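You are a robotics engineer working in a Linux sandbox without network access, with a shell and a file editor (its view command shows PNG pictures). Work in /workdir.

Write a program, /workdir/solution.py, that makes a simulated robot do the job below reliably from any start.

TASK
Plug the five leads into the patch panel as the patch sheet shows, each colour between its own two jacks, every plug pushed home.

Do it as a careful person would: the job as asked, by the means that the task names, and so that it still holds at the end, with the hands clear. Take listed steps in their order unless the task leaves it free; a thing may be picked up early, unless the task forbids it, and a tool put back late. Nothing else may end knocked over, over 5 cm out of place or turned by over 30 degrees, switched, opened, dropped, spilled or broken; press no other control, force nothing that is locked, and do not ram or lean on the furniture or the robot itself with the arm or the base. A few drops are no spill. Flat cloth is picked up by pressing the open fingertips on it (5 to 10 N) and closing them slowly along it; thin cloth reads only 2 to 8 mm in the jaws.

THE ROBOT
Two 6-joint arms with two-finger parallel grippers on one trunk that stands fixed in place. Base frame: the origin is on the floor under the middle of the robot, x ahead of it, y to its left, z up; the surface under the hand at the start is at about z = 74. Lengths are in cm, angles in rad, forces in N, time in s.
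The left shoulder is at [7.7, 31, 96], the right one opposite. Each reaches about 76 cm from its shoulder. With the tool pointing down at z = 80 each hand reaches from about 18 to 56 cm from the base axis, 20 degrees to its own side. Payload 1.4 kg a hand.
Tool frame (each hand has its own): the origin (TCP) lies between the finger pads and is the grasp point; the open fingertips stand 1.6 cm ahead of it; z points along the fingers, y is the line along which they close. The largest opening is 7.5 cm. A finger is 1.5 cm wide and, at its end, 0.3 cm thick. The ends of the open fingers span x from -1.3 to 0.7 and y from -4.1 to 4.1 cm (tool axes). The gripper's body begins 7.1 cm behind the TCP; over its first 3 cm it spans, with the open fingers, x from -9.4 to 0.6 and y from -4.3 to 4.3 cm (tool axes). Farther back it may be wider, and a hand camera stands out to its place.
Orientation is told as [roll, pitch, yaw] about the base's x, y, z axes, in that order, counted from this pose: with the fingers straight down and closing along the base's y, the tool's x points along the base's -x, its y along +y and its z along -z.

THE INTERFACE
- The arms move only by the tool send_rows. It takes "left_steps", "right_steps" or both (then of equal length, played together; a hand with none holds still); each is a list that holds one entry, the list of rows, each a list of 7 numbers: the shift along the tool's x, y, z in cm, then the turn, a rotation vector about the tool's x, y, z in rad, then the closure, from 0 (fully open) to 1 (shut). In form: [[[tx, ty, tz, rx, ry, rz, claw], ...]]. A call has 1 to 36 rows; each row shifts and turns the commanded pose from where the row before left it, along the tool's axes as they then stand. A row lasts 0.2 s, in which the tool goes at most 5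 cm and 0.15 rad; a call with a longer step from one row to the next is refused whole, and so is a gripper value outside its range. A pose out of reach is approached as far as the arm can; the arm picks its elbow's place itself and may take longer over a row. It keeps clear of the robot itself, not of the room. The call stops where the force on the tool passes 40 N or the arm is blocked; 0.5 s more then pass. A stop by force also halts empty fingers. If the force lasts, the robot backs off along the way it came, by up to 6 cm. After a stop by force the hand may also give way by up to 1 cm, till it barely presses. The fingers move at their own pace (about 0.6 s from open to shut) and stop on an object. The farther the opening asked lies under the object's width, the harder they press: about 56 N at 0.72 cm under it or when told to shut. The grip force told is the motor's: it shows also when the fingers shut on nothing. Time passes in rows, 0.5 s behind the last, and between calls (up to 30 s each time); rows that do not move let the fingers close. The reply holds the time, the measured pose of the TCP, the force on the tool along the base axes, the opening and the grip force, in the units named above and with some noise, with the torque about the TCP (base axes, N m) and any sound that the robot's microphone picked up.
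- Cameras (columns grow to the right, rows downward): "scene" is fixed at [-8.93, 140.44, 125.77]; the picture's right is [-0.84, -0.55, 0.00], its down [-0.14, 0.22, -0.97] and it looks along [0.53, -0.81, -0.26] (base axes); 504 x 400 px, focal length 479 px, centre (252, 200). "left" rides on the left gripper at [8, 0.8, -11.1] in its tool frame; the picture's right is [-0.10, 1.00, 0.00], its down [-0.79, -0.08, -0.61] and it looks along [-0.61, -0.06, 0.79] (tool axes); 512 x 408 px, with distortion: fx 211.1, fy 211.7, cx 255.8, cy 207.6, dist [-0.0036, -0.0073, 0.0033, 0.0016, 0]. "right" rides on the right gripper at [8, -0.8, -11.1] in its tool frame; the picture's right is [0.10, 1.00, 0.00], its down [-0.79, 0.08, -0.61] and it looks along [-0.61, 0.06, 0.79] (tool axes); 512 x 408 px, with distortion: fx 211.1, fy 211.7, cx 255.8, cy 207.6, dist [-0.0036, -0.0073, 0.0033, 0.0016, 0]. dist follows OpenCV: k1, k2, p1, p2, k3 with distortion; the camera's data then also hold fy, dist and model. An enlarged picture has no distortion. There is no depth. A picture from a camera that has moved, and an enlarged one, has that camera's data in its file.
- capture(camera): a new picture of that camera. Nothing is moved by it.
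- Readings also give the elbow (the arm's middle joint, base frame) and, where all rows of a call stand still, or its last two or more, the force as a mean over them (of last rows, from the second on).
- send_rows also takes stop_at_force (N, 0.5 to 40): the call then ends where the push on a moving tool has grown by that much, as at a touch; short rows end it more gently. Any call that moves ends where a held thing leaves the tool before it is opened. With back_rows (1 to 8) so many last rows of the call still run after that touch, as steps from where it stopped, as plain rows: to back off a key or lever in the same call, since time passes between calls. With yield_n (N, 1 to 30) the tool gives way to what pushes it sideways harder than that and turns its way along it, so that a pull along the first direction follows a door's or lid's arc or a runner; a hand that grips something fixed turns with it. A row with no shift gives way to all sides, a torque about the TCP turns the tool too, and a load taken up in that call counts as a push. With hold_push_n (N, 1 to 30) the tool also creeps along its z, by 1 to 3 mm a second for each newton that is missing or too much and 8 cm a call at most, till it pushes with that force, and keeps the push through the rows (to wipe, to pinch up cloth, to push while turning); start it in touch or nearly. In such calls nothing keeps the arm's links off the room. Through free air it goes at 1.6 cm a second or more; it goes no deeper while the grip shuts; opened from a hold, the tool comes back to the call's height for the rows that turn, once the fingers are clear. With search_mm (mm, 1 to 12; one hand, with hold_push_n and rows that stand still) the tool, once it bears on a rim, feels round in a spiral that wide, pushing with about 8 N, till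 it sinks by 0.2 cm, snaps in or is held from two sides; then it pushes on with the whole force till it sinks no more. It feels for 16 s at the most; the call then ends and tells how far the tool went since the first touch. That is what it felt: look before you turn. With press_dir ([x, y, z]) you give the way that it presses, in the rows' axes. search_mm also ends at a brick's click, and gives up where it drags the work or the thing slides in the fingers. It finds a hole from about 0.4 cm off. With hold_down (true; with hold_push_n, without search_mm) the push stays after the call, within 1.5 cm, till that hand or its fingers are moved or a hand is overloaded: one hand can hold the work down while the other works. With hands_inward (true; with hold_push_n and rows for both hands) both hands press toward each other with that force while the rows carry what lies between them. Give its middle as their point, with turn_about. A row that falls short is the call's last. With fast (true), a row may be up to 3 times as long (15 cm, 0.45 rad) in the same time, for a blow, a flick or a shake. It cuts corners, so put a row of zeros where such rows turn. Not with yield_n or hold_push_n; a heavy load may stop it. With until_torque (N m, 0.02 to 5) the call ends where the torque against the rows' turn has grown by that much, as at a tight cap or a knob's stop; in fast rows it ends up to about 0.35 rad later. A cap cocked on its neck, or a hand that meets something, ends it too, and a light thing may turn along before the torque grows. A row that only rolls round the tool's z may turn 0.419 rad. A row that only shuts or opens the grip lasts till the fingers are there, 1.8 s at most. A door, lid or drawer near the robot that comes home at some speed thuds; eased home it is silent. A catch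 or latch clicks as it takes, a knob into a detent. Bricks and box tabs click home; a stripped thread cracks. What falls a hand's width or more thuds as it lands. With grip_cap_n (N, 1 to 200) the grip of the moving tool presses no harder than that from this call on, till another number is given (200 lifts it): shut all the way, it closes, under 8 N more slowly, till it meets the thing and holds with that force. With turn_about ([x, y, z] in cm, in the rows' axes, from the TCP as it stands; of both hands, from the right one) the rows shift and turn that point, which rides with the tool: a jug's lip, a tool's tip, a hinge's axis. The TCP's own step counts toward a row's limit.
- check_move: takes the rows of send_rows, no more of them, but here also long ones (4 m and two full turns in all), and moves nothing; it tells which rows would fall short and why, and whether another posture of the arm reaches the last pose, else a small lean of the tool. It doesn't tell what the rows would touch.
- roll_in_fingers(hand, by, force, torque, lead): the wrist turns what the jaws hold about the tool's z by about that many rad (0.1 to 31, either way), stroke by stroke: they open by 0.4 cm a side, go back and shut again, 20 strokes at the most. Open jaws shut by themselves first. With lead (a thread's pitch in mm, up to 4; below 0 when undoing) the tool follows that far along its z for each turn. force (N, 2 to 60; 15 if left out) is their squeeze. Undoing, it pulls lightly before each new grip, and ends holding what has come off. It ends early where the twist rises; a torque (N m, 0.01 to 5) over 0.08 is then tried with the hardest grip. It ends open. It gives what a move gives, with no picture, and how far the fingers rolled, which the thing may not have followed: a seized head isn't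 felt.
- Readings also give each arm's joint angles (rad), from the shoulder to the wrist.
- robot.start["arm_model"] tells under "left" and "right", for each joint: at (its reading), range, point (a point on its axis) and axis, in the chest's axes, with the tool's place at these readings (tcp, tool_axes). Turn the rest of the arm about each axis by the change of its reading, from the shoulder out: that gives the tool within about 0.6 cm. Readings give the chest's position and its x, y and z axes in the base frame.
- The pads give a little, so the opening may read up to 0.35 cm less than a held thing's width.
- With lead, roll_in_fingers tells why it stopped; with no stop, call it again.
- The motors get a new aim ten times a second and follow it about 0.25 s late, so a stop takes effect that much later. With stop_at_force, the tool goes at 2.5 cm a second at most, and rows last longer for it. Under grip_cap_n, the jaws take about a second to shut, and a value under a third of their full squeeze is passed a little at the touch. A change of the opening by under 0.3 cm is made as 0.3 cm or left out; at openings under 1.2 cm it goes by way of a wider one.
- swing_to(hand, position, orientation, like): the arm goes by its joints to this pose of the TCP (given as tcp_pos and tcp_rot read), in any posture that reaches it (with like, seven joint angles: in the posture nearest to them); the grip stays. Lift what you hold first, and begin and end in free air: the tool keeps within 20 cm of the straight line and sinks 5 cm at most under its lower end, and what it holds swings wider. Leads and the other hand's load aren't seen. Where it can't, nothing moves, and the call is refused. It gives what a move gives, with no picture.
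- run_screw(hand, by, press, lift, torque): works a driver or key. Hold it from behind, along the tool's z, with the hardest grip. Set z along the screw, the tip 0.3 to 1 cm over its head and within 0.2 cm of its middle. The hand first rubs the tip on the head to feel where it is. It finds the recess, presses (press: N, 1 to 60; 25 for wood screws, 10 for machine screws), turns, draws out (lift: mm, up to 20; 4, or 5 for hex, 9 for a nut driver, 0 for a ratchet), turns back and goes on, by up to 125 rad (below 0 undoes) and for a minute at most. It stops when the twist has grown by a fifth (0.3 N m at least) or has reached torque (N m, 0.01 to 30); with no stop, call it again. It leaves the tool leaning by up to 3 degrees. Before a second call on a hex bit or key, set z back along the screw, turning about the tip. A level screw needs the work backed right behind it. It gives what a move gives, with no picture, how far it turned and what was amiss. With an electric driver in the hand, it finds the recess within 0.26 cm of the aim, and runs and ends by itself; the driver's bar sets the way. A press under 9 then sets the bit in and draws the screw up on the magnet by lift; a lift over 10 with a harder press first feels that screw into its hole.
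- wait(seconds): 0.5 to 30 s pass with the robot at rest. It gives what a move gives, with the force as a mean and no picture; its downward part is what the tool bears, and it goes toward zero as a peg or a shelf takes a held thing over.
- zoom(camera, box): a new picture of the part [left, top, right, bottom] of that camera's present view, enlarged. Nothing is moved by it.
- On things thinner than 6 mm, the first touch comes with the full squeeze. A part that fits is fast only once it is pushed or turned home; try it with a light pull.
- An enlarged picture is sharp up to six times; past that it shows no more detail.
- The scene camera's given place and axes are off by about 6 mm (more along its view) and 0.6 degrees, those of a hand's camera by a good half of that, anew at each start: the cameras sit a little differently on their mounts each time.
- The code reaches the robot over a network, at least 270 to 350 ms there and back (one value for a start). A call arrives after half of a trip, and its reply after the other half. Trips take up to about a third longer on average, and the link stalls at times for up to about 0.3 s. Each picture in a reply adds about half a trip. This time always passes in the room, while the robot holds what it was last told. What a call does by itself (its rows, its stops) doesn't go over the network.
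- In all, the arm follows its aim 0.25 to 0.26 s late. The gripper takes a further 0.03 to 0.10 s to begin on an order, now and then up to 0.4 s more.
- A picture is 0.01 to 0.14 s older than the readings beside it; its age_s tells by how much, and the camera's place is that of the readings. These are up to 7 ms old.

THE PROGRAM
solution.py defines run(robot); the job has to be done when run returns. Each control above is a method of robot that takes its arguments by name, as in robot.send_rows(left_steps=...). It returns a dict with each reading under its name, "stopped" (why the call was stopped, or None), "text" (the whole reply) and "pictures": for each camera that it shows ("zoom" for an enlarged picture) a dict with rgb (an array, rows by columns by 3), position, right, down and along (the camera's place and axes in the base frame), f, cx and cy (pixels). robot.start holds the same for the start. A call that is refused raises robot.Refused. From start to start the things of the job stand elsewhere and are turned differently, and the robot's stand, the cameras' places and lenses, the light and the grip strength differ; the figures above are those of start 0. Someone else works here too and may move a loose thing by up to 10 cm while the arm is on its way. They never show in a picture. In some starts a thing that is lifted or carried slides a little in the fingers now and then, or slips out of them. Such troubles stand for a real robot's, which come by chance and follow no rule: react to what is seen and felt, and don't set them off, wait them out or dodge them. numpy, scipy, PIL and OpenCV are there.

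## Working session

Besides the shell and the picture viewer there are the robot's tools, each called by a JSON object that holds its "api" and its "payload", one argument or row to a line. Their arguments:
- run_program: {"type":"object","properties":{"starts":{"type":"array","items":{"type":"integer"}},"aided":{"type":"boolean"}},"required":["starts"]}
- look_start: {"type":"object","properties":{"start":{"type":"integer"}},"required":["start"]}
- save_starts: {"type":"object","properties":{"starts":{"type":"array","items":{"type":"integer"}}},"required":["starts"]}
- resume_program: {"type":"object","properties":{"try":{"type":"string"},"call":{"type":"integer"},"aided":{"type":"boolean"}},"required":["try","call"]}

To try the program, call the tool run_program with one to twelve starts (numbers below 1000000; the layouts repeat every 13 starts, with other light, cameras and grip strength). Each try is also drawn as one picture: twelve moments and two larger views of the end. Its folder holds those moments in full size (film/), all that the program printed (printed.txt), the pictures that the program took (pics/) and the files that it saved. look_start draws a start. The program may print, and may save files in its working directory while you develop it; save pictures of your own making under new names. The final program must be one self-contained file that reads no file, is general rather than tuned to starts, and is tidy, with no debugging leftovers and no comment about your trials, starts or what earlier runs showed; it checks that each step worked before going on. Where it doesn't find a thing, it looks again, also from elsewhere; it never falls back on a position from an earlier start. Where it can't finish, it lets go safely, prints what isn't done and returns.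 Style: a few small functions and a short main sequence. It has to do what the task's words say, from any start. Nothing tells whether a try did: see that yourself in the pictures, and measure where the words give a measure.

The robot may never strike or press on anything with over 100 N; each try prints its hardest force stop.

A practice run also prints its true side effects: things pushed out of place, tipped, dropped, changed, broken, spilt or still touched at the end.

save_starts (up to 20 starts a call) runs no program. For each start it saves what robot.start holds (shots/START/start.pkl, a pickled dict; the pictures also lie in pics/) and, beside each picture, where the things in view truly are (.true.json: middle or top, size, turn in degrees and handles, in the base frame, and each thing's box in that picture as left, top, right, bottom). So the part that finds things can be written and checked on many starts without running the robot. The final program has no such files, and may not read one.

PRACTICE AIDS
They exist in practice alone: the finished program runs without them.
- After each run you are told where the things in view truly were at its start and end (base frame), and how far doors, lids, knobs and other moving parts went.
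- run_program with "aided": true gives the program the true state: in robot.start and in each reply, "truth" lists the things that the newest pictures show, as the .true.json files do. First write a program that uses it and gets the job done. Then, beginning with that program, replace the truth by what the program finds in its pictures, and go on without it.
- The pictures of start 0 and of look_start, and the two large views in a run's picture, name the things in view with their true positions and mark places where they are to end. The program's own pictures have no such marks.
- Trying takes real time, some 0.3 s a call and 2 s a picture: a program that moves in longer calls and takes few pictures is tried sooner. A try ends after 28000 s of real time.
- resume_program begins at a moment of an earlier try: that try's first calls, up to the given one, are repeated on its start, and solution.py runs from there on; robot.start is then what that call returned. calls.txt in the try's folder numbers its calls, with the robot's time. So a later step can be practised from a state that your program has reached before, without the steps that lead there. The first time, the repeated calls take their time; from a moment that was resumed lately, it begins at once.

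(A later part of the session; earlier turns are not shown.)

View /workdir/tmp/m_a.png

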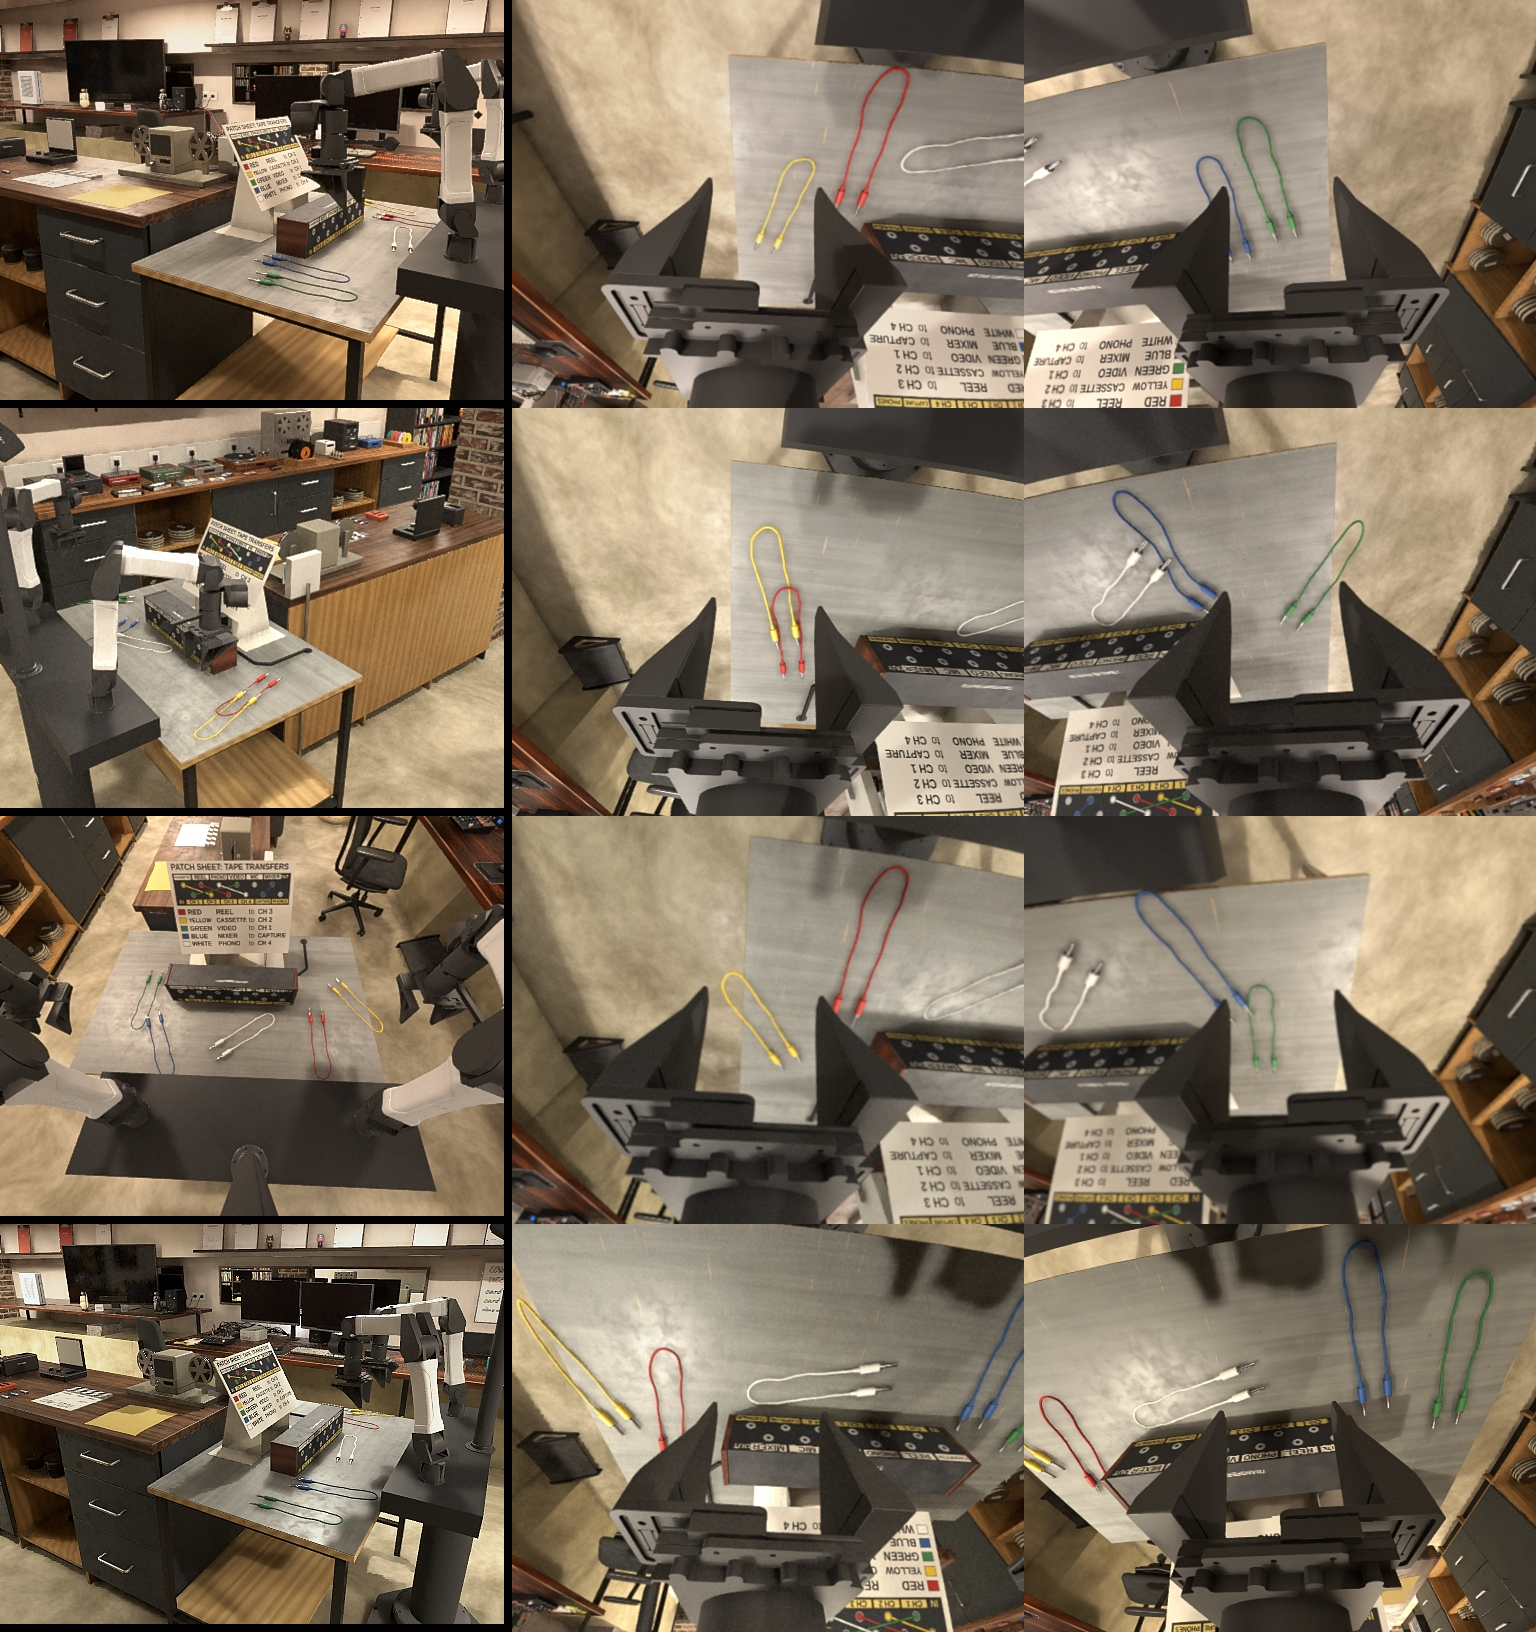

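View /workdir/tmp/m_b.png

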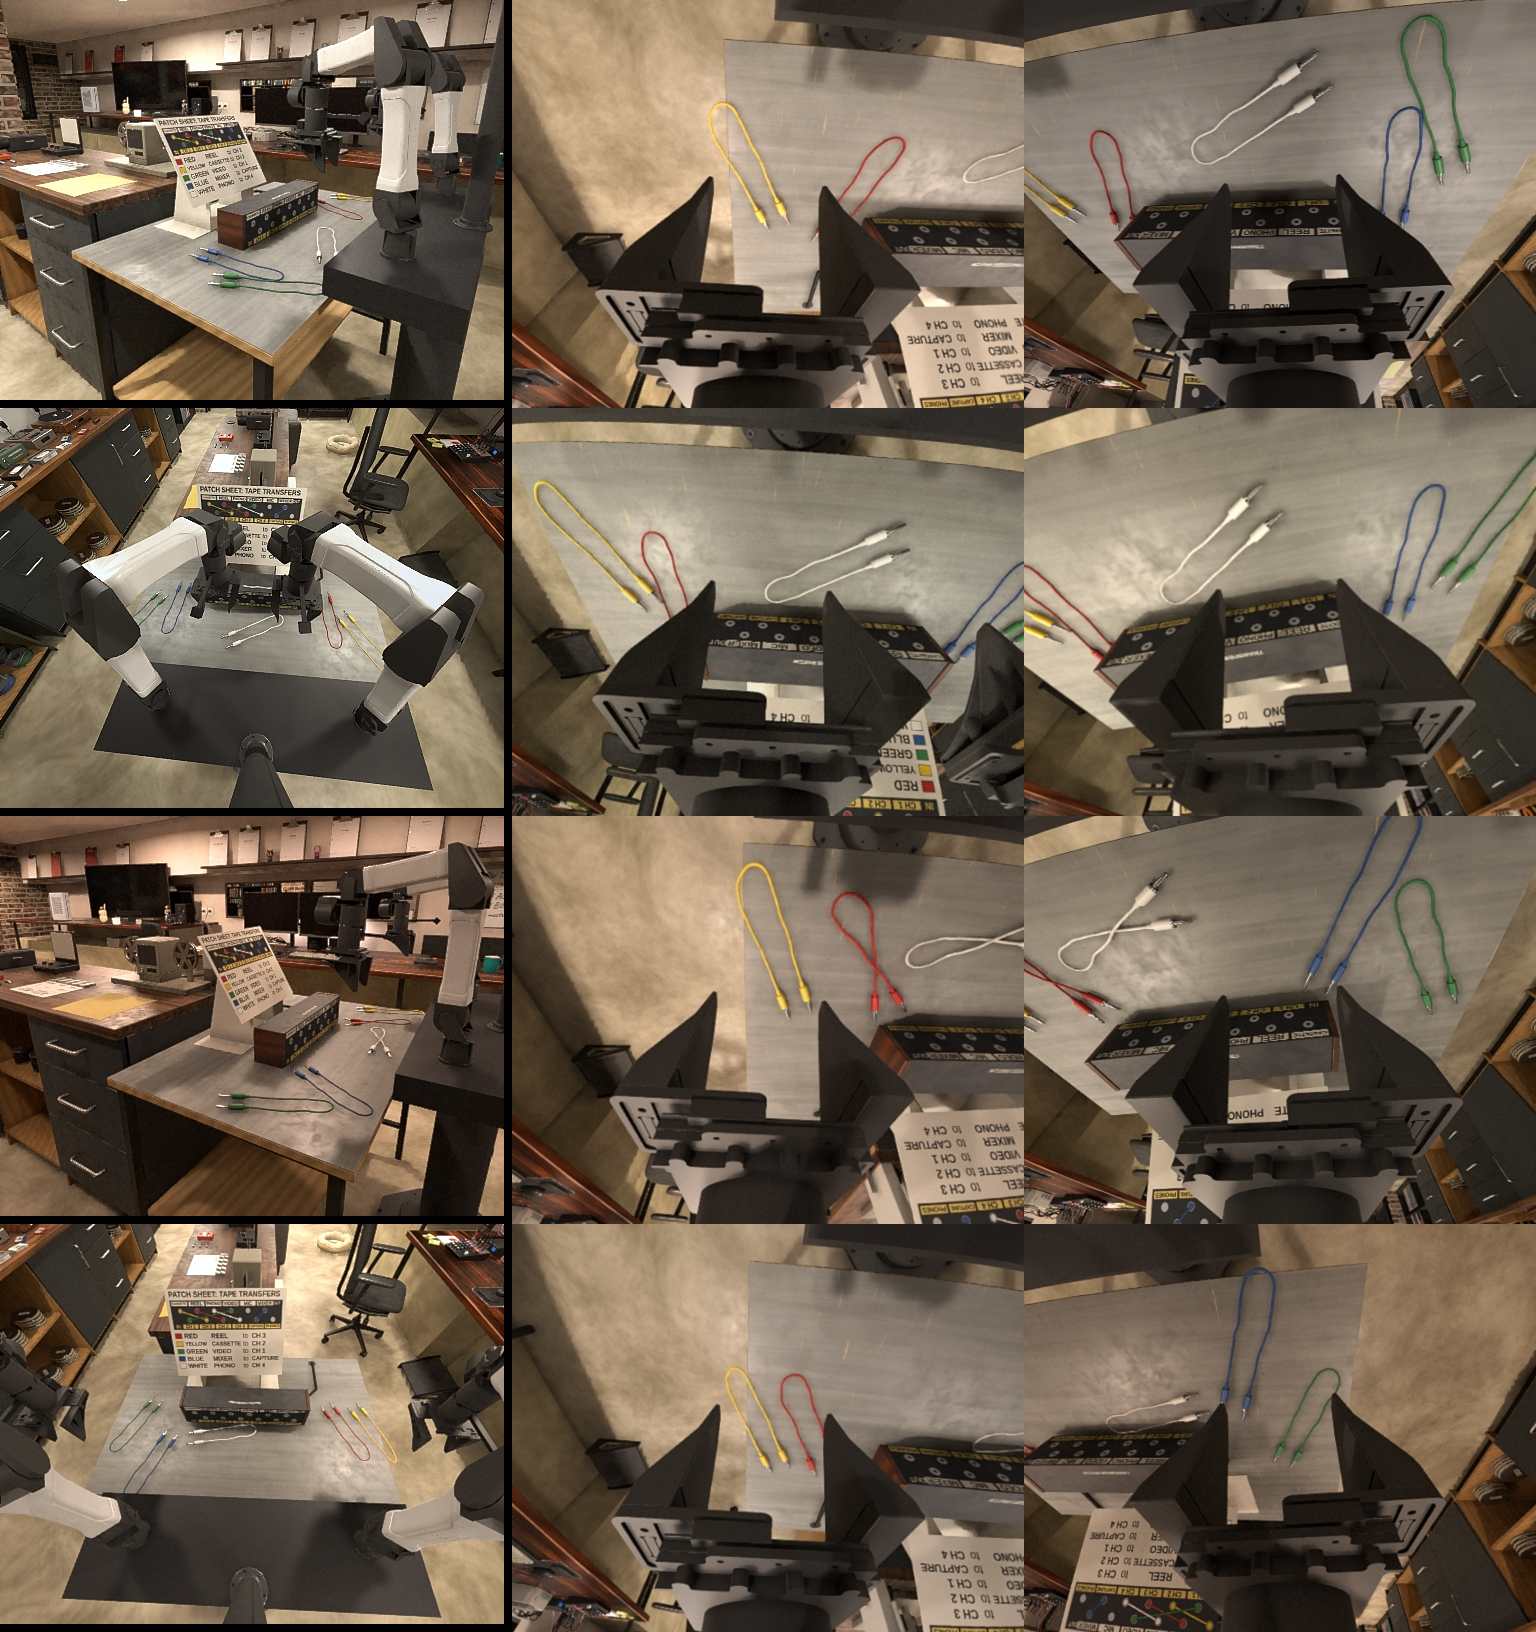

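View /workdir/tmp/m_c.png

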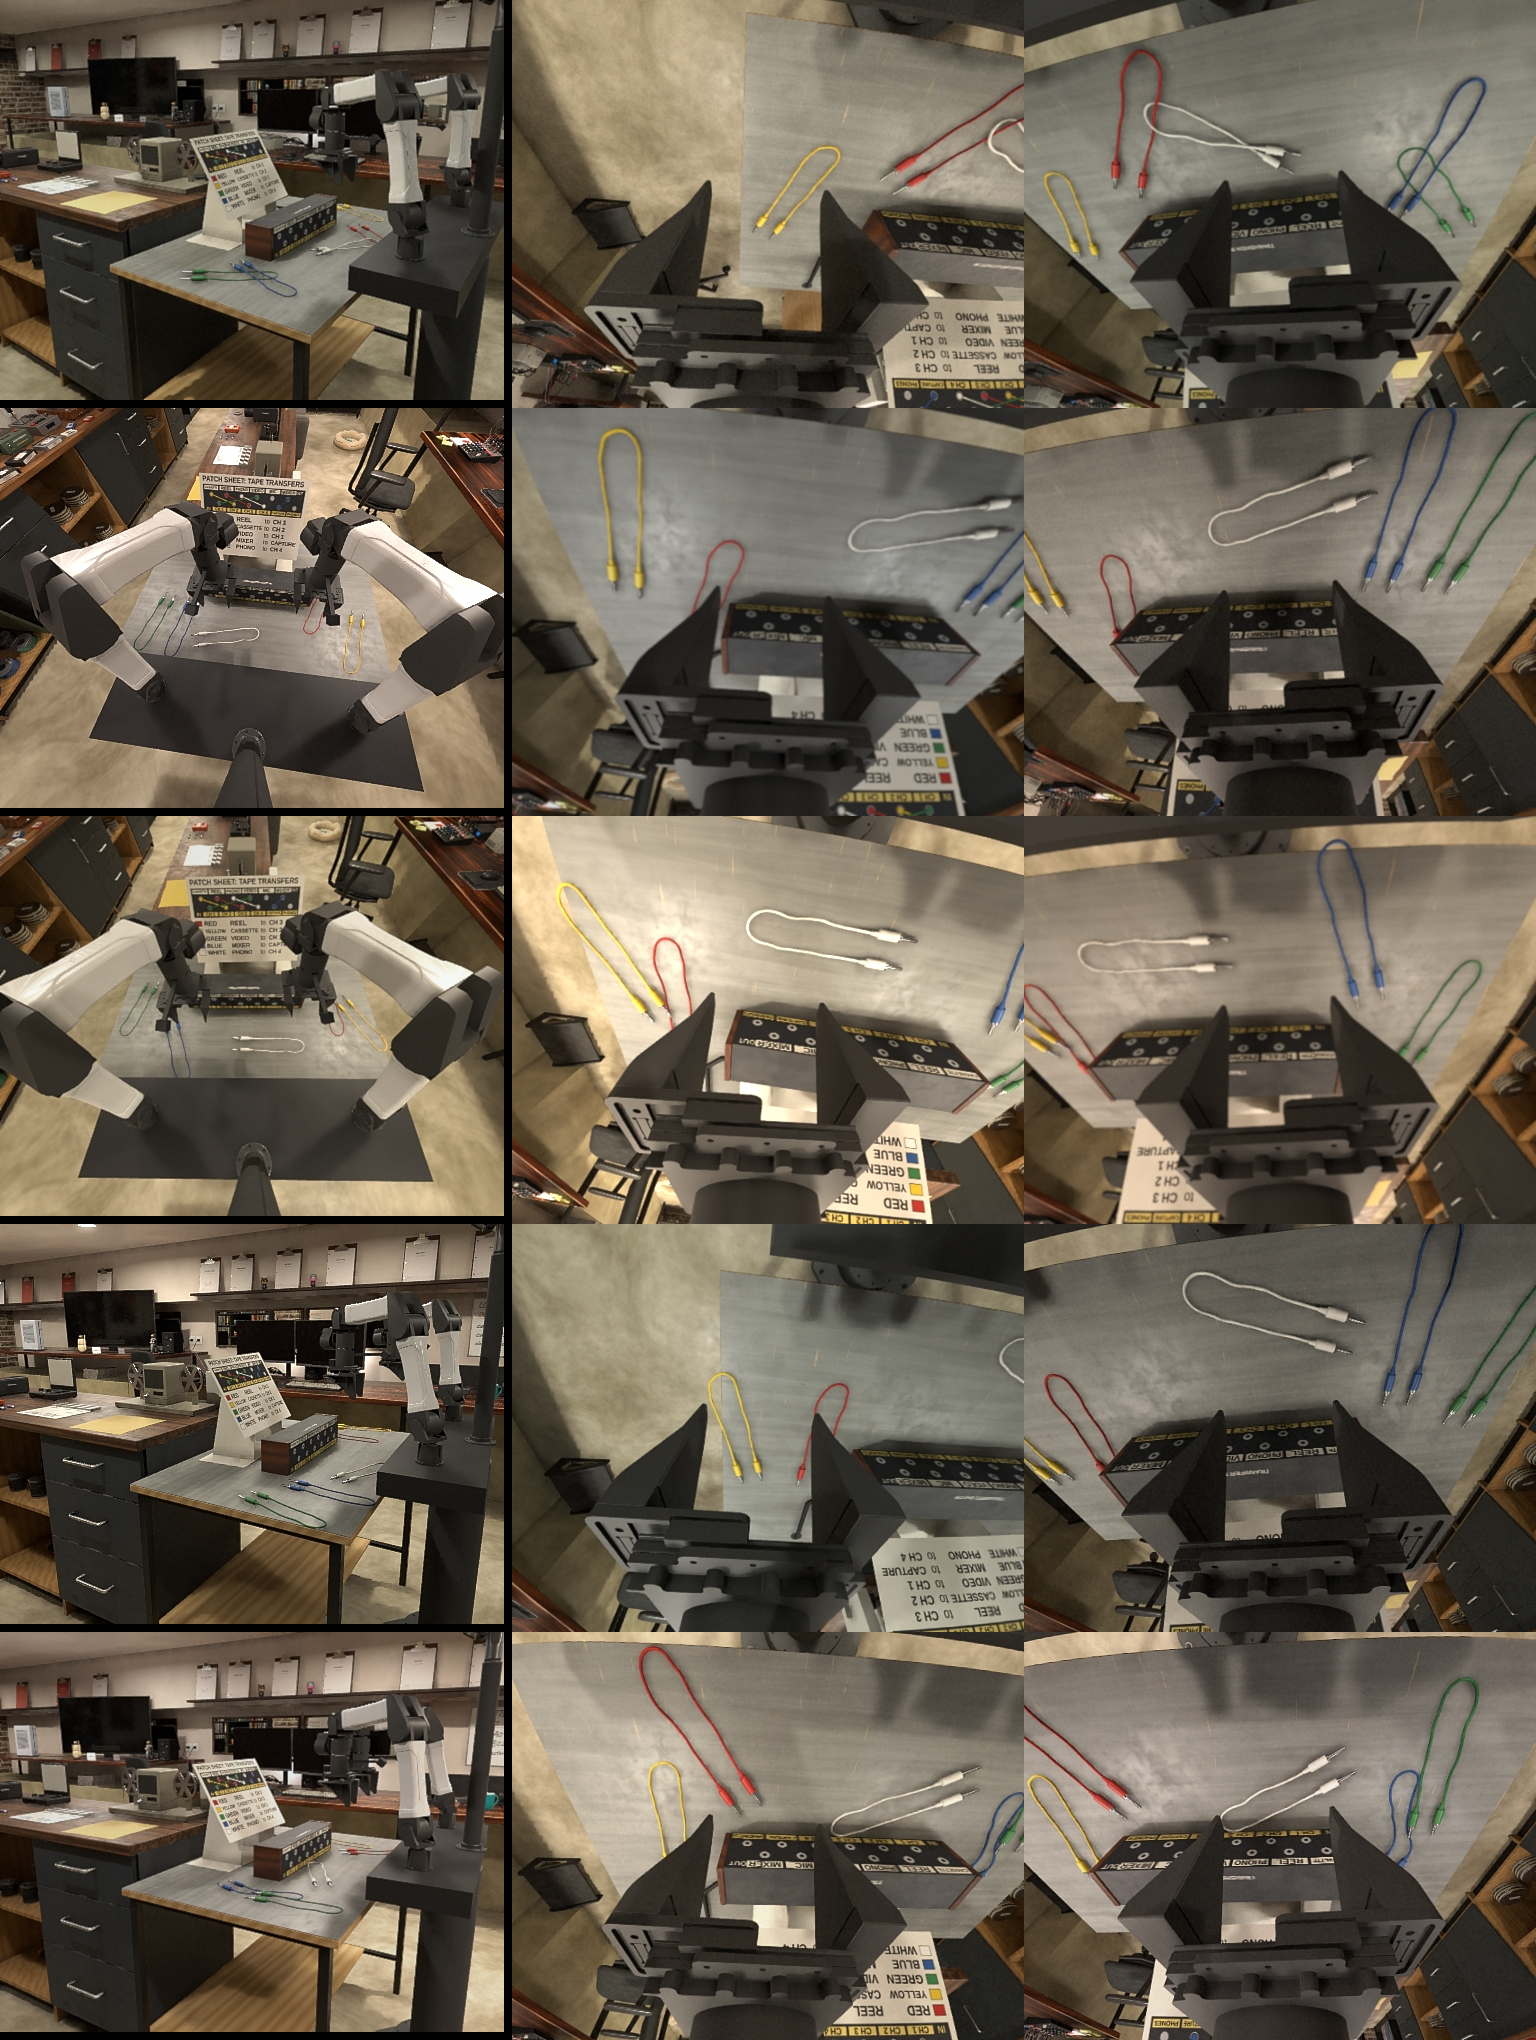

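```bash
cd /workdir; python3 -c "
import pickle,json
for i in range(13):
    s=pickle.load(open(f'shots/{i}/start.pkl','rb'))
    print(i,s['left_tcp_pos'],s['left_tcp_rot'],s['right_tcp_pos'],s['right_tcp_rot'],s['chest position'],s['scene']['position'] if 'scene' in s else s['pictures']['scene']['position'])
    seen={}
    for c in ['scene','left','right']:
        for t in json.load(open(f'shots/{i}/pics/000_{c}.true.json'))['things']:
            seen[(t['name'],tuple(t['centre']))]=t
    for k,t in sorted(seen.items()):
        if 'lead' not in k[0]: print('   ',t['name'][:12],t['centre'],t.get('yaw'),t.get('tilt'),end=';')
    print()
"
```

```text
0 [27.14, 44.92, 99.86] [0.012, 0.002, 0.002] [25.26, -47.6, 100.27] [-0.014, -0.007, -0.003] [-0.01, -0.02, 96.0] [ -8.93 140.44 125.77]
    blue jack pl [55.6, 28.1, 74.7] -90.0 90;    blue jack pl [55.6, 32.9, 74.7] -90.0 90;    green jack p [49.7, 44.6, 74.7] -83.0 90;    green jack p [50.3, 39.9, 74.7] -83.0 90;    red jack plu [42.0, -32.8, 74.7] -90.0 90;    red jack plu [42.0, -28.0, 74.7] -90.0 90;    white jack p [24.4, -0.5, 74.7] 15.0 90;    white jack p [29.0, 0.7, 74.7] 15.0 90;    yellow jack  [55.7, -49.2, 74.7] -104.0 90;    yellow jack  [56.8, -44.6, 74.7] -104.0 90;
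1 [24.92, 47.43, 102.93] [0.012, -0.002, 0.005] [27.28, -44.73, 99.87] [-0.01, 0.002, -0.002] [-0.0, 0.01, 95.99] [ -34.66 -150.63  176.09]
    blue jack pl [40.7, 32.0, 74.7] -55.0 90;    blue jack pl [43.5, 28.0, 74.7] -55.0 90;    green jack p [48.4, 47.7, 74.7] -127.0 90;    green jack p [51.3, 51.6, 74.7] -127.0 90;    red jack plu [60.1, -31.6, 74.7] -78.0 90;    red jack plu [61.1, -36.3, 74.7] -78.0 90;    white jack p [29.7, 20.9, 74.7] 34.0 90;    white jack p [33.7, 23.6, 74.7] 34.0 90;    yellow jack  [48.7, -35.1, 74.7] -72.0 90;    yellow jack  [50.2, -39.7, 74.7] -72.0 90;
2 [22.3, 49.64, 100.16] [0.012, 0.004, 0.003] [29.18, -42.0, 100.0] [-0.011, 0.0, -0.002] [0.0, -0.01, 96.0] [  2.14   0.23 148.25]
    blue jack pl [38.6, 40.5, 74.7] -65.0 90;    blue jack pl [40.6, 36.2, 74.7] -65.0 90;    green jack p [58.7, 40.6, 74.7] -93.0 90;    green jack p [59.0, 45.4, 74.7] -93.0 90;    red jack plu [43.1, -26.2, 74.7] -89.0 90;    red jack plu [43.1, -21.4, 74.7] -89.0 90;    white jack p [26.3, 10.3, 74.7] 38.0 90;    white jack p [30.0, 13.3, 74.7] 38.0 90;    yellow jack  [56.0, -32.3, 74.7] -53.0 90;    yellow jack  [58.9, -36.2, 74.7] -53.0 90;
3 [30.65, 13.32, 100.32] [-0.012, -0.005, 0.0] [30.51, -13.6, 100.27] [-0.004, -0.005, 0.005] [-0.0, 0.02, 95.99] [ -2.59 143.82 142.8 ]
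    blue jack pl [43.3, 34.6, 74.7] -78.0 90;    blue jack pl [44.3, 29.9, 74.7] -78.0 90;    green jack p [49.1, 50.3, 74.7] -83.0 90;    green jack p [49.6, 45.5, 74.7] -83.0 90;    red jack plu [58.4, -36.1, 74.7] -97.0 90;    white jack p [35.5, 6.5, 74.7] 13.0 90;    white jack p [40.1, 7.6, 74.7] 13.0 90;    yellow jack  [49.7, -41.6, 74.7] -63.0 90;    yellow jack  [51.8, -45.9, 74.7] -64.0 90;
4 [28.75, 16.7, 100.25] [-0.004, 0.005, -0.004] [27.3, -44.76, 99.98] [-0.013, 0.0, 0.0] [-0.01, 0.0, 95.98] [ -7.48  98.86 116.47]
    blue jack pl [53.9, 39.6, 74.7] -85.0 90;    blue jack pl [54.6, 34.9, 74.7] -84.0 90;    green jack p [39.4, 46.3, 74.7] -60.0 90;    green jack p [41.6, 42.7, 74.7] -64.0 90;    red jack plu [51.8, -29.7, 74.7] -109.0 90;    red jack plu [53.3, -25.2, 74.7] -109.0 90;    white jack p [23.9, 17.1, 74.7] 27.0 90;    white jack p [28.1, 19.3, 74.7] 27.0 90;    yellow jack  [46.7, -38.9, 74.7] -63.0 90;    yellow jack  [48.9, -43.1, 74.7] -63.0 90;
5 [30.29, 14.49, 100.27] [0.004, -0.008, 0.002] [26.77, -6.49, 102.36] [0.011, -0.018, 0.002] [0.0, 0.01, 96.01] [  2.48   0.66 148.6 ]
    blue jack pl [54.9, 37.0, 74.7] -95.0 90;    blue jack pl [55.3, 41.8, 74.7] -95.0 90;    green jack p [47.5, 47.2, 74.7] -117.0 90;    green jack p [49.6, 51.5, 74.7] -117.0 90;    patch sheet [73.1, 8.8, 92.3] -90.0 0;    red jack plu [54.9, -29.4, 74.7] -83.0 90;    white jack p [28.8, 11.4, 74.7] 31.0 90;    white jack p [32.9, 13.9, 74.7] 31.0 90;    yellow jack  [42.8, -32.8, 74.7] -57.0 90;    yellow jack  [45.4, -36.8, 74.7] -57.0 90;
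6 [30.01, 25.49, 100.24] [-0.005, 0.002, 0.0] [28.96, -41.89, 100.03] [-0.011, 0.007, 0.0] [-0.01, 0.0, 96.0] [  4.8  118.21 121.83]
    blue jack pl [40.4, 30.1, 74.7] -118.0 90;    blue jack pl [42.7, 34.4, 74.7] -118.0 90;    green jack p [48.8, 57.7, 74.7] -62.0 90;    green jack p [51.0, 53.5, 74.7] -62.0 90;    red jack plu [41.3, -13.8, 74.7] 136.0 90;    red jack plu [43.1, -18.1, 74.8] 108.0 92;    white jack p [24.4, 6.8, 74.7] -155.0 90;    white jack p [29.2, 7.5, 74.8] 179.0 91;    yellow jack  [41.5, -32.7, 74.7] -66.0 90;    yellow jack  [43.4, -37.1, 74.7] -66.0 90;
7 [24.9, 47.45, 102.37] [0.014, 0.0, 0.0] [27.29, -44.77, 99.89] [-0.014, 0.0, -0.005] [-0.02, 0.0, 96.0] [  2.52   0.25 148.61]
    blue jack pl [38.8, 31.5, 74.7] -112.0 90;    blue jack pl [40.7, 35.9, 74.7] -112.0 90;    green jack p [54.6, 41.8, 74.7] -114.0 90;    green jack p [56.6, 46.2, 74.7] -114.0 90;    red jack plu [54.2, -29.4, 74.7] -63.0 90;    red jack plu [56.4, -33.7, 74.7] -63.0 90;    white jack p [38.3, 22.4, 74.7] 13.0 90;    white jack p [43.0, 23.4, 74.7] 13.0 90;    yellow jack  [54.2, -40.8, 74.7] -63.0 90;    yellow jack  [56.4, -45.1, 74.7] -63.0 90;
8 [29.95, 14.68, 100.29] [-0.007, -0.003, -0.002] [27.25, -44.76, 100.15] [-0.014, 0.002, -0.005] [0.0, -0.0, 96.0] [-21.32 135.34 126.31]
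    blue jack pl [52.7, 34.6, 74.7] -113.0 90;    blue jack pl [53.7, 38.3, 74.7] -111.0 88;    green jack p [58.4, 51.9, 74.7] -55.0 90;    green jack p [61.3, 48.1, 74.7] -53.0 90;    red jack plu [36.8, -20.3, 74.7] -126.0 90;    red jack plu [39.9, -16.2, 74.7] -126.0 90;    white jack p [37.3, 13.0, 74.7] 162.0 89;    white jack p [39.4, 11.8, 74.9] 139.0 95;    yellow jack  [55.3, -45.2, 74.7] -113.0 90;    yellow jack  [57.2, -40.7, 74.7] -113.0 90;
9 [29.93, 14.86, 100.25] [0.004, 0.0, -0.002] [30.52, -13.29, 100.27] [0.007, 0.0, 0.002] [-0.0, 0.01, 95.99] [  2.24   0.84 148.39]
    blue jack pl [41.9, 29.7, 74.7] -98.0 90;    blue jack pl [42.5, 34.5, 74.7] -98.0 90;    green jack p [42.7, 41.5, 74.7] -100.0 90;    green jack p [43.5, 46.2, 74.7] -100.0 90;    red jack plu [56.2, -30.2, 74.7] -112.0 90;    white jack p [24.5, 23.5, 74.7] 15.0 90;    white jack p [29.1, 24.8, 74.7] 15.0 90;    yellow jack  [43.5, -42.3, 74.7] -103.0 90;    yellow jack  [44.6, -37.7, 74.7] -103.0 90;
10 [28.64, 16.94, 100.3] [-0.01, 0.0, -0.003] [30.61, -13.32, 100.3] [0.01, -0.005, 0.0] [-0.0, -0.0, 95.99] [2.3200e+00 3.0000e-02 1.4842e+02]
    blue jack pl [38.6, 35.8, 74.7] -69.0 90;    blue jack pl [40.4, 31.4, 74.7] -69.0 90;    green jack p [57.8, 44.9, 74.7] -103.0 90;    green jack p [58.9, 49.6, 74.7] -103.0 90;    red jack plu [59.3, -34.4, 74.7] -85.0 90;    white jack p [29.1, 4.7, 74.7] -1.0 90;    white jack p [33.9, 4.6, 74.7] -1.0 90;    yellow jack  [48.9, -36.4, 74.8] -60.0 91;    yellow jack  [51.3, -40.7, 74.7] -61.0 90;
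11 [30.94, 12.3, 100.34] [-0.012, -0.002, -0.002] [27.32, -44.79, 100.17] [-0.012, 0.0, 0.0] [0.01, -0.01, 96.0] [ -7.86 146.78 121.27]
    blue jack pl [41.7, 33.1, 74.7] -93.0 90;    blue jack pl [42.0, 37.9, 74.7] -93.0 90;    green jack p [47.5, 47.5, 74.7] -105.0 90;    green jack p [48.7, 52.2, 74.7] -105.0 90;    red jack plu [56.8, -31.0, 74.7] -91.0 90;    white jack p [28.9, 23.6, 74.7] -19.0 90;    white jack p [33.4, 22.0, 74.7] -19.0 90;    yellow jack  [55.2, -41.5, 74.7] -73.0 90;    yellow jack  [56.6, -46.1, 74.7] -73.0 90;
12 [29.73, 14.79, 100.3] [-0.01, 0.002, -0.003] [30.87, -12.35, 100.28] [0.007, 0.002, 0.005] [-0.0, 0.01, 95.99] [-10.16 147.81 120.94]
    blue jack pl [58.3, 38.0, 74.7] -106.0 90;    blue jack pl [59.7, 42.6, 74.7] -106.0 90;    green jack p [46.2, 46.5, 74.7] -83.0 90;    green jack p [46.7, 41.7, 74.7] -83.0 90;    red jack plu [37.9, -14.8, 74.7] -57.0 90;    red jack plu [40.5, -18.9, 74.7] -57.0 90;    white jack p [33.4, 22.4, 74.7] 30.0 90;    white jack p [37.5, 24.8, 74.7] 30.0 90;    yellow jack  [57.2, -34.3, 74.7] -94.0 90;
```

```bash
cd /workdir; cat > solution.py <<'EOF'
import numpy as np, time, pickle
from scipy.spatial.transform import Rotation as Rot
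from PIL import Image
R0=np.diag([-1.,1,-1])
def rot(rpy): return Rot.from_euler('xyz',rpy).as_matrix()@R0
def pose(r,h): return np.array(r[h+'_tcp_pos']),rot(r[h+'_tcp_rot'])
def rows(p0,R0_,p1,R1,claw,step=3.,turn=.12):
    rv=Rot.from_matrix(R0_.T@R1).as_rotvec()
    n=int(max(1,np.ceil(np.linalg.norm(p1-p0)/step),np.ceil(np.linalg.norm(rv)/turn)))
    out=[];R=R0_
    for i in range(n):
        out.append([*map(float,R.T@(p1-p0)/n),*map(float,rv/n),claw]);R=R@Rot.from_rotvec(rv/n).as_matrix()
    return out
def run(robot):
    r=robot.start
    print(r.keys())
    cmd={h:pose(r,h) for h in('left','right')}
    def go(h,p,rpy,claw=0.,**k):
        p=np.array(p,float);R=rot(rpy)
        t=time.time()
        r=robot.send_rows(**{h+'_steps':[rows(*cmd[h],p,R,claw)]},**k)
        cmd[h]=(p,R)
        print('GO',h,p,rpy,'real',time.time()-t,list(r['pictures']));print(r['text']);return r
    def z(c,b,n):
        t=time.time();r=robot.zoom(camera=c,box=b);p=r['pictures']['zoom'];Image.fromarray(p['rgb']).save(n+'.png')
        print('ZOOM',time.time()-t,{k:v for k,v in p.items() if k!='rgb'},p['rgb'].shape,list(r.keys()));return r
    def cap(c,n):
        r=robot.capture(camera=c);p=r['pictures'][c];Image.fromarray(p['rgb']).save(n+'.png');print(r.get('truth'));return r
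    z('scene',[160,30,300,150],'sheet')
    z('scene',[160,130,300,220],'panel')
    r=go('right',[36,0,90],[0,-.5,0])
    print(r.keys())
    cap('right','r1')
    z('right',[100,100,412,350],'r1z')
    r=go('right',[36,0,90],[0,-.5,0])
    r=go('right',[36,0,90],[0,-.5,0])
    r=go('right',[40,0,82],[0,-.5,0],.8)
    cap('right','r2')
    z('right',[170,130,340,270],'r2z')
    r=go('left',[33,20,86],[0,-.7,-1.4])
    cap('left','l1')
    z('left',[130,130,380,330],'l1z')
    cap('scene','s1')
    print(robot.check_move(right_steps=[[[0,0,0,0,0,3.,0]]]))
    print(robot.check_move(right_steps=[[[-40,0,0,0,0,0.,0]]]))
EOF
```

```text
(no output)
```

{"api": "run_program", "payload": {
  "starts": [2],
  "aided": true
}}

```text
start 2: the program ran to its end; ended at 18 s after 16 calls; force stops 0; side effects: none; picture: runs/003_start2/film.png
truly, at the start (base frame, cm): red patch lead middle [28.9, -23.9, 74.3]; red jack plug middle [43.1, -21.4, 74.7], turned -89.0 degrees; red jack plug middle [43.1, -26.2, 74.7], turned -89.0 degrees; yellow patch lead middle [46.0, -42.7, 74.2]; yellow jack plug middle [56.0, -32.3, 74.7], turned -53.0 degrees; yellow jack plug middle [58.9, -36.2, 74.7], turned -53.0 degrees; green patch lead middle [44.7, 43.8, 74.3]; green jack plug middle [59.0, 45.4, 74.7], turned -93.0 degrees; green jack plug middle [58.7, 40.6, 74.7], turned -93.0 degrees; blue patch lead middle [26.7, 32.4, 74.3]; blue jack plug middle [38.6, 40.5, 74.7], turned -65.0 degrees; blue jack plug middle [40.6, 36.2, 74.7], turned -65.0 degrees; white patch lead middle [36.9, 0.6, 74.3]; white jack plug middle [26.3, 10.3, 74.7], turned 38.0 degrees; white jack plug middle [30.0, 13.3, 74.7], turned 38.0 degrees
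truly, at the end (base frame, cm): red patch lead middle [28.9, -23.9, 74.3]; red jack plug middle [43.1, -21.4, 74.7], turned -89.0 degrees; red jack plug middle [43.1, -26.2, 74.7], turned -89.0 degrees; yellow patch lead middle [46.0, -42.7, 74.2]; yellow jack plug middle [56.0, -32.3, 74.7], turned -53.0 degrees; yellow jack plug middle [58.9, -36.2, 74.7], turned -53.0 degrees; green patch lead middle [44.7, 43.8, 74.3]; blue patch lead middle [26.7, 32.4, 74.3]; blue jack plug middle [38.6, 40.5, 74.7], turned -65.0 degrees; blue jack plug middle [40.6, 36.2, 74.7], turned -65.0 degrees; white patch lead middle [36.9, 0.6, 74.3]; white jack plug middle [26.3, 10.3, 74.7], turned 38.0 degrees; white jack plug middle [30.0, 13.3, 74.7], turned 38.0 degrees; patch sheet middle [74.3, 9.3, 92.3], turned -86.0 degrees
ctures': {}}
{'stopped': None, 'text': "right hand would fall short: row 1 (row 1: the arm can't take that pose from this posture; short by 23.3 cm and 0.0 rad; no clear posture reaches the last pose from here)", 'right hand would fall short': "row 1 (row 1: the arm can't take that pose from this posture; short by 23.3 cm and 0.0 rad; no clear posture reaches the last pose from here)", 'truth': [{'name': 'red patch lead', 'centre': [28.9, -23.9, 74.3], 'corners': [[39.4, -26.2, 74.7], [39.4, -21.4, 74.7], [19.9, -22.2, 74.2], [20.0, -25.3, 74.2]], 'top_z': 74.7}, {'name': 'red jack plug', 'centre': [43.1, -21.4, 74.7], 'size': [1.5, 1.5, 7.8], 'yaw': -89.0, 'tilt': 90, 'foot_top_z': [74.0, 75.5]}, {'name': 'red jack plug', 'centre': [43.1, -26.2, 74.7], 'size': [1.5, 1.5, 7.8], 'yaw': -89.0, 'tilt': 90, 'foot_top_z': [74.0, 75.5]}, {'name': 'yellow patch lead', 'centre': [46.0, -42.7, 74.2], 'corners': [[55.9, -38.4, 74.7], [53.0, -34.6, 74.7], [37.7, -46.6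, 74.1], [40.5, -49.1, 73.7]], 'top_z': 74.7}, {'name': 'yellow jack plug', 'centre': [56.0, -32.3, 74.7], 'size': [1.5, 1.5, 7.8], 'yaw': -53.0, 'tilt': 90, 'foot_top_z': [73.9, 75.6]}, {'name': 'yellow jack plug', 'centre': [58.9, -36.2, 74.7], 'size': [1.5, 1.5, 7.8], 'yaw': -53.0, 'tilt': 90, 'foot_top_z': [73.9, 75.6]}, {'name': 'green patch lead', 'centre': [44.7, 43.8, 74.3], 'corners': [[55.3, 45.6, 74.7], [35.9, 46.0, 74.2], [35.4, 43.0, 74.2], [55.0, 40.8, 74.7]], 'top_z': 74.7}, {'name': 'blue patch lead', 'centre': [26.7, 32.4, 74.3], 'corners': [[37.2, 34.7, 74.7], [35.2, 39.0, 74.7], [18.0, 30.3, 74.2], [19.3, 27.1, 74.2]], 'top_z': 74.7}, {'name': 'blue jack plug', 'centre': [38.6, 40.5, 74.7], 'size': [1.5, 1.5, 7.8], 'yaw': -65.0, 'tilt': 90, 'foot_top_z': [74.0, 75.5]}, {'name': 'blue jack plug', 'centre': [40.6, 36.2, 74.7], 'size': [1.5, 1.5, 7.8], 'yaw': -65.0, 'tilt': 90, 'foot_top_z': [74.0, 75.5]}, {'name': 'white patch lead', 'centre': [36.9, 0.6, 74.3], 'corners': [[43.6, -5.7, 74.2], [32.3, 10.4, 74.7], [28.5, 7.4, 74.7], [41.0, -7.4, 74.2]], 'top_z': 74.7}, {'name': 'white jack plug', 'centre': [26.3, 10.3, 74.7], 'size': [1.5, 1.5, 7.8], 'yaw': 38.0, 'tilt': 90, 'foot_top_z': [74.0, 75.5]}, {'name': 'white jack plug', 'centre': [30.0, 13.3, 74.7], 'size': [1.5, 1.5, 7.8], 'yaw': 38.0, 'tilt': 90, 'foot_top_z': [74.0, 75.5]}, {'name': 'patch sheet', 'centre': [74.3, 9.3, 92.3], 'size': [42.0, 19.3, 36.5], 'yaw': -86.0, 'tilt': 0, 'foot_top_z': [74.0, 110.5]}], 'pictures': {}}
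```

```bash
cd /workdir/runs/003_start2; ls . pics film; cat calls.txt; cut -c1-400 printed.txt | grep -v "^\[{'name" | head -150
```

```text
.:
calls.txt
film
film.png
l1.png
l1z.png
panel.png
pics
printed.txt
r1.png
r1z.png
r2.png
r2z.png
s1.png
sheet.png
solution.py

film:
00_0s.png
01_0s.png
02_5s.png
03_5s.png
04_10s.png
05_10s.png
06_15s.png
07_15s.png
08_17s.png
09_17s.png
10_18s.png
11_18s.png

pics:
000_left.json
000_left.png
000_right.json
000_right.png
000_scene.json
000_scene.png
001_zoom.json
001_zoom.png
002_zoom.json
002_zoom.png
005_right.json
005_right.png
006_zoom.json
006_zoom.png
011_right.json
011_right.png
012_zoom.json
012_zoom.png
014_left.json
014_left.png
016_zoom.json
016_zoom.png
017_scene.json
017_scene.png
1 0.2 s zoom
2 0.9 s zoom
3 5.1 s send_rows
4 5.5 s capture
5 6.2 s zoom
6 7.5 s send_rows
7 8.7 s send_rows
8 10.1 s send_rows
9 10.6 s capture
10 11.2 s zoom
11 15.0 s send_rows
12 15.4 s capture
13 16.0 s zoom
14 16.7 s capture
15 17.4 s check_move
16 17.8 s check_move
dict_keys(['stopped', 'text', 'time_s', 'left_tcp_pos', 'left_tcp_rot', 'left_force', 'left_ft_torque', 'left_gripper_width', 'left_finger_force', 'left_joint angles', 'left_elbow', 'right_tcp_pos', 'right_tcp_rot', 'right_force', 'right_ft_torque', 'right_gripper_width', 'right_finger_force', 'right_joint angles', 'right_elbow', 'chest position', 'chest axes', 'head pan, tilt', 'truth', 'pictures
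ZOOM 0.5902409553527832 {'position': array([  2.14,   0.23, 148.25]), 'right': array([ 0.034 , -0.9994,  0.    ]), 'down': array([-0.88 , -0.03 , -0.474]), 'along': array([ 0.4738,  0.0161, -0.8805]), 'f': 727.4, 'cx': 325.3, 'cy': 566.7, 'age_s': 0.037} (400, 504, 3) ['stopped', 'text', '3.33 times; it has an f, cx and cy of its own', 'truth', 'pictures']
ZOOM 0.8139245510101318 {'position': array([  2.14,   0.23, 148.25]), 'right': array([ 0.034 , -0.9994,  0.    ]), 'down': array([-0.88 , -0.03 , -0.474]), 'along': array([ 0.4738,  0.0161, -0.8805]), 'f': 785.6, 'cx': 331.2, 'cy': 290.0, 'age_s': 0.047} (400, 504, 3) ['stopped', 'text', '3.60 times; it has an f, cx and cy of its own', 'truth', 'pictures']
GO right [36.  0. 90.] [0, -0.5, 0] real 1.7136921882629395 []
time_s: 5.1
left_tcp_pos: [22.29, 49.65, 100.16]
left_tcp_rot: [0.012, 0.004, 0.003]
left_force: [-0.8, 0.1, -0.8]
left_ft_torque: [0.02, 0.02, 0.01]
left_gripper_width: 7.5
left_finger_force: 0.0
left_joint angles: [-0.754, 0.047, 0.0, 1.693, 1.396, 1.583, -0.75]
left_elbow: [8.41, 32.2, 122.4]
right_tcp_pos: [35.61, 0.04, 90.2]
right_tcp_rot: [0.004, -0.494, 0.004]
right_force: [0.7, -0.2, 0.0]
right_ft_torque: [0.0, 0.03, 0.02]
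right_gripper_width: 7.5
right_finger_force: 0.1
right_joint angles: [0.864, 0.41, 0.0, 1.655, 0.738, 1.936, 0.796]
right_elbow: [14.09, -20.52, 120.19]
right joints allow a turn about the tool's z of: [1.222, -2.967]
chest position: [0.0, -0.01, 96.0]
chest axes: [[1.0, 0.0, 0.0], [0.0, 1.0, 0.0], [0.0, 0.0, 1.0]]
head pan, tilt: [0.035, 1.077]
dict_keys(['stopped', 'text', 'time_s', 'left_tcp_pos', 'left_tcp_rot', 'left_force', 'left_ft_torque', 'left_gripper_width', 'left_finger_force', 'left_joint angles', 'left_elbow', 'right_tcp_pos', 'right_tcp_rot', 'right_force', 'right_ft_torque', 'right_gripper_width', 'right_finger_force', 'right_joint angles', 'right_elbow', "right joints allow a turn about the tool's z of", 'chest position',
ZOOM 0.899822473526001 {'position': array([23.26, -0.87, 96.09]), 'right': array([-0.0874,  0.9953, -0.0434]), 'down': array([0.4007, 0.075 , 0.9132]), 'along': array([ 0.912 ,  0.0625, -0.4054]), 'f': 342.5, 'cx': 256.7, 'cy': 177.8, 'age_s': 0.031} (410, 512, 3) ['stopped', 'text', '1.62 times; it has an f, cx and cy of its own', 'truth', 'pictures']
GO right [36.  0. 90.] [0, -0.5, 0] real 0.56819748878479 []
time_s: 7.5
left_tcp_pos: [22.3, 49.64, 100.16]
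left_tcp_rot: [0.012, 0.004, 0.003]
left_force: [1.0, 0.5, 0.4]
left_mean force: [0.32, -0.26, 0.01]
left_ft_torque: [0.02, 0.0, -0.01]
left_gripper_width: 7.5
left_finger_force: 0.1
left_joint angles: [-0.754, 0.047, 0.0, 1.693, 1.396, 1.583, -0.75]
left_elbow: [8.41, 32.2, 122.4]
right_tcp_pos: [35.65, 0.04, 90.2]
right_tcp_rot: [0.003, -0.495, 0.0]
right_force: [-1.2, -0.8, -0.6]
right_mean force: [-0.44, -0.75, 0.07]
right_ft_torque: [-0.01, 0.05, -0.01]
right_gripper_width: 7.5
right_finger_force: 0.1
right_joint angles: [0.864, 0.41, 0.0, 1.655, 0.737, 1.937, 0.798]
right_elbow: [14.09, -20.52, 120.19]
right joints allow a turn about the tool's z of: [1.222, -2.967]
chest position: [0.0, -0.01, 96.0]
chest axes: [[1.0, 0.0, 0.0], [0.0, 1.0, 0.0], [0.0, 0.0, 1.0]]
head pan, tilt: [0.035, 1.077]
GO right [36.  0. 90.] [0, -0.5, 0] real 0.5107729434967041 []
time_s: 8.7
left_tcp_pos: [22.3, 49.64, 100.16]
left_tcp_rot: [0.012, 0.004, 0.003]
left_force: [-0.3, -0.6, 0.0]
left_mean force: [0.22, 0.25, -0.01]
left_ft_torque: [0.03, 0.02, -0.02]
left_gripper_width: 7.5
left_finger_force: 0.2
left_joint angles: [-0.754, 0.047, 0.0, 1.693, 1.396, 1.583, -0.75]
left_elbow: [8.41, 32.2, 122.4]
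right_tcp_pos: [35.65, 0.05, 90.19]
right_tcp_rot: [0.003, -0.495, 0.0]
right_force: [0.4, -0.4, 0.1]
right_mean force: [-0.67, -0.74, 0.0]
right_ft_torque: [-0.03, 0.04, 0.05]
right_gripper_width: 7.5
right_finger_force: 0.1
right_joint angles: [0.864, 0.41, 0.0, 1.655, 0.737, 1.937, 0.798]
right_elbow: [14.09, -20.52, 120.19]
right joints allow a turn about the tool's z of: [1.222, -2.967]
chest position: [0.0, -0.01, 96.0]
chest axes: [[1.0, 0.0, 0.0], [0.0, 1.0, 0.0], [0.0, 0.0, 1.0]]
head pan, tilt: [0.035, 1.077]
GO right [40.  0. 82.] [0, -0.5, 0] real 0.6211011409759521 []
time_s: 10.1
left_tcp_pos: [22.3, 49.64, 100.16]
left_tcp_rot: [0.012, 0.004, 0.003]
left_force: [-0.8, 0.6, 0.1]
left_ft_torque: [0.03, 0.04, 0.01]
left_gripper_width: 7.5
left_finger_force: 0.1
left_joint angles: [-0.754, 0.047, 0.0, 1.693, 1.396, 1.583, -0.75]
left_elbow: [8.41, 32.2, 122.4]
right_tcp_pos: [39.73, 0.13, 82.39]
right_tcp_rot: [-0.005, -0.503, 0.005]
right_force: [0.0, -0.4, 0.5]
right_ft_torque: [-0.04, -0.02, -0.01]
right_gripper_width: 1.52
right_finger_force: 0.1
right_joint angles: [0.796, 0.614, 0.0, 1.674, 0.489, 1.925, 0.726]
right_elbow: [17.99, -17.72, 117.6]
right joints allow a turn about the tool's z of: [1.222, -2.793]
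chest position: [0.0, -0.01, 96.0]
chest axes: [[1.0, 0.0, 0.0], [0.0, 1.0, 0.0], [0.0, 0.0, 1.0]]
head pan, tilt: [0.035, 1.077]
ZOOM 0.865211009979248 {'position': array([27.33, -0.74, 88.17]), 'right': array([-0.0856,  0.995 , -0.0521]), 'down': array([0.3944, 0.0819, 0.9153]), 'along': array([ 0.915 ,  0.0578, -0.3994]), 'f': 617.0, 'cx': 258.9, 'cy': 227.9, 'age_s': 0.054} (410, 512, 3) ['stopped', 'text', '2.92 times; it has an f, cx and cy of its own', 'truth', 'pictures']
GO left [33. 20. 86.] [0, -0.7, -1.4] real 1.5564429759979248 []
time_s: 15.0
left_tcp_pos: [33.47, 20.53, 86.29]
left_tcp_rot: [0.009, -0.696, -1.395]
left_force: [-0.8, -0.5, 1.6]
left_ft_torque: [0.07, 0.07, 0.0]
left_gripper_width: 7.5
left_finger_force: 0.0
left_joint angles: [0.089, 0.042, 0.0, 2.325, 0.552, 0.906, -1.225]
left_elbow: [9.1, 29.71, 122.41]
right_tcp_pos: [39.81, 0.08, 82.34]
right_tcp_rot: [-0.005, -0.503, 0.003]
right_force: [-0.9, -0.5, -0.6]
right_ft_torque: [0.01, -0.02, 0.01]
right_gripper_width: 1.52
right_finger_force: 0.0
right_joint angles: [0.794, 0.616, 0.0, 1.672, 0.489, 1.925, 0.726]
right_elbow: [18.13, -17.7, 117.52]
left joints allow a turn about the tool's z of: [0.698, -3.491]
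chest position: [0.0, -0.01, 96.0]
chest axes: [[1.0, 0.0, 0.0], [0.0, 1.0, 0.0], [0.0, 0.0, 1.0]]
head pan, tilt: [0.035, 1.077]
ZOOM 0.8300530910491943 {'position': array([31.88, 33.72, 89.56]), 'right': array([0.9925, 0.1   , 0.0708]), 'down': array([-0.0469, -0.2232,  0.9737]), 'along': array([ 0.1132, -0.9697, -0.2168]), 'f': 429.8, 'cx': 258.4, 'cy': 160.2, 'age_s': 0.041} (410, 512, 3) ['stopped', 'text', '2.04 times; it has an f, cx and cy of its own', 'truth', 'pictures']
{'stopped': None, 'text': 'right hand would fall short: row 1 (row 1: joint 6 at its end (1 is at the shoulder); short by 0.1 cm and 1.641 rad; no clear posture reaches the last pose from here; it does with the tool turned by [-0.454, -0.07, -0.244] rad about the base axes)', 'right hand would fall short': 'row 1 (row 1: joint 6 at its end (1 is at the shoulder); short by 0.1 cm and 1.641 rad; no 
{'stopped': None, 'text': "right hand would fall short: row 1 (row 1: the arm can't take that pose from this posture; short by 23.3 cm and 0.0 rad; no clear posture reaches the last pose from here)", 'right hand would fall short': "row 1 (row 1: the arm can't take that pose from this posture; short by 23.3 cm and 0.0 rad; no clear posture reaches the last pose from here)", 'truth': [{'name': 'red 
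```

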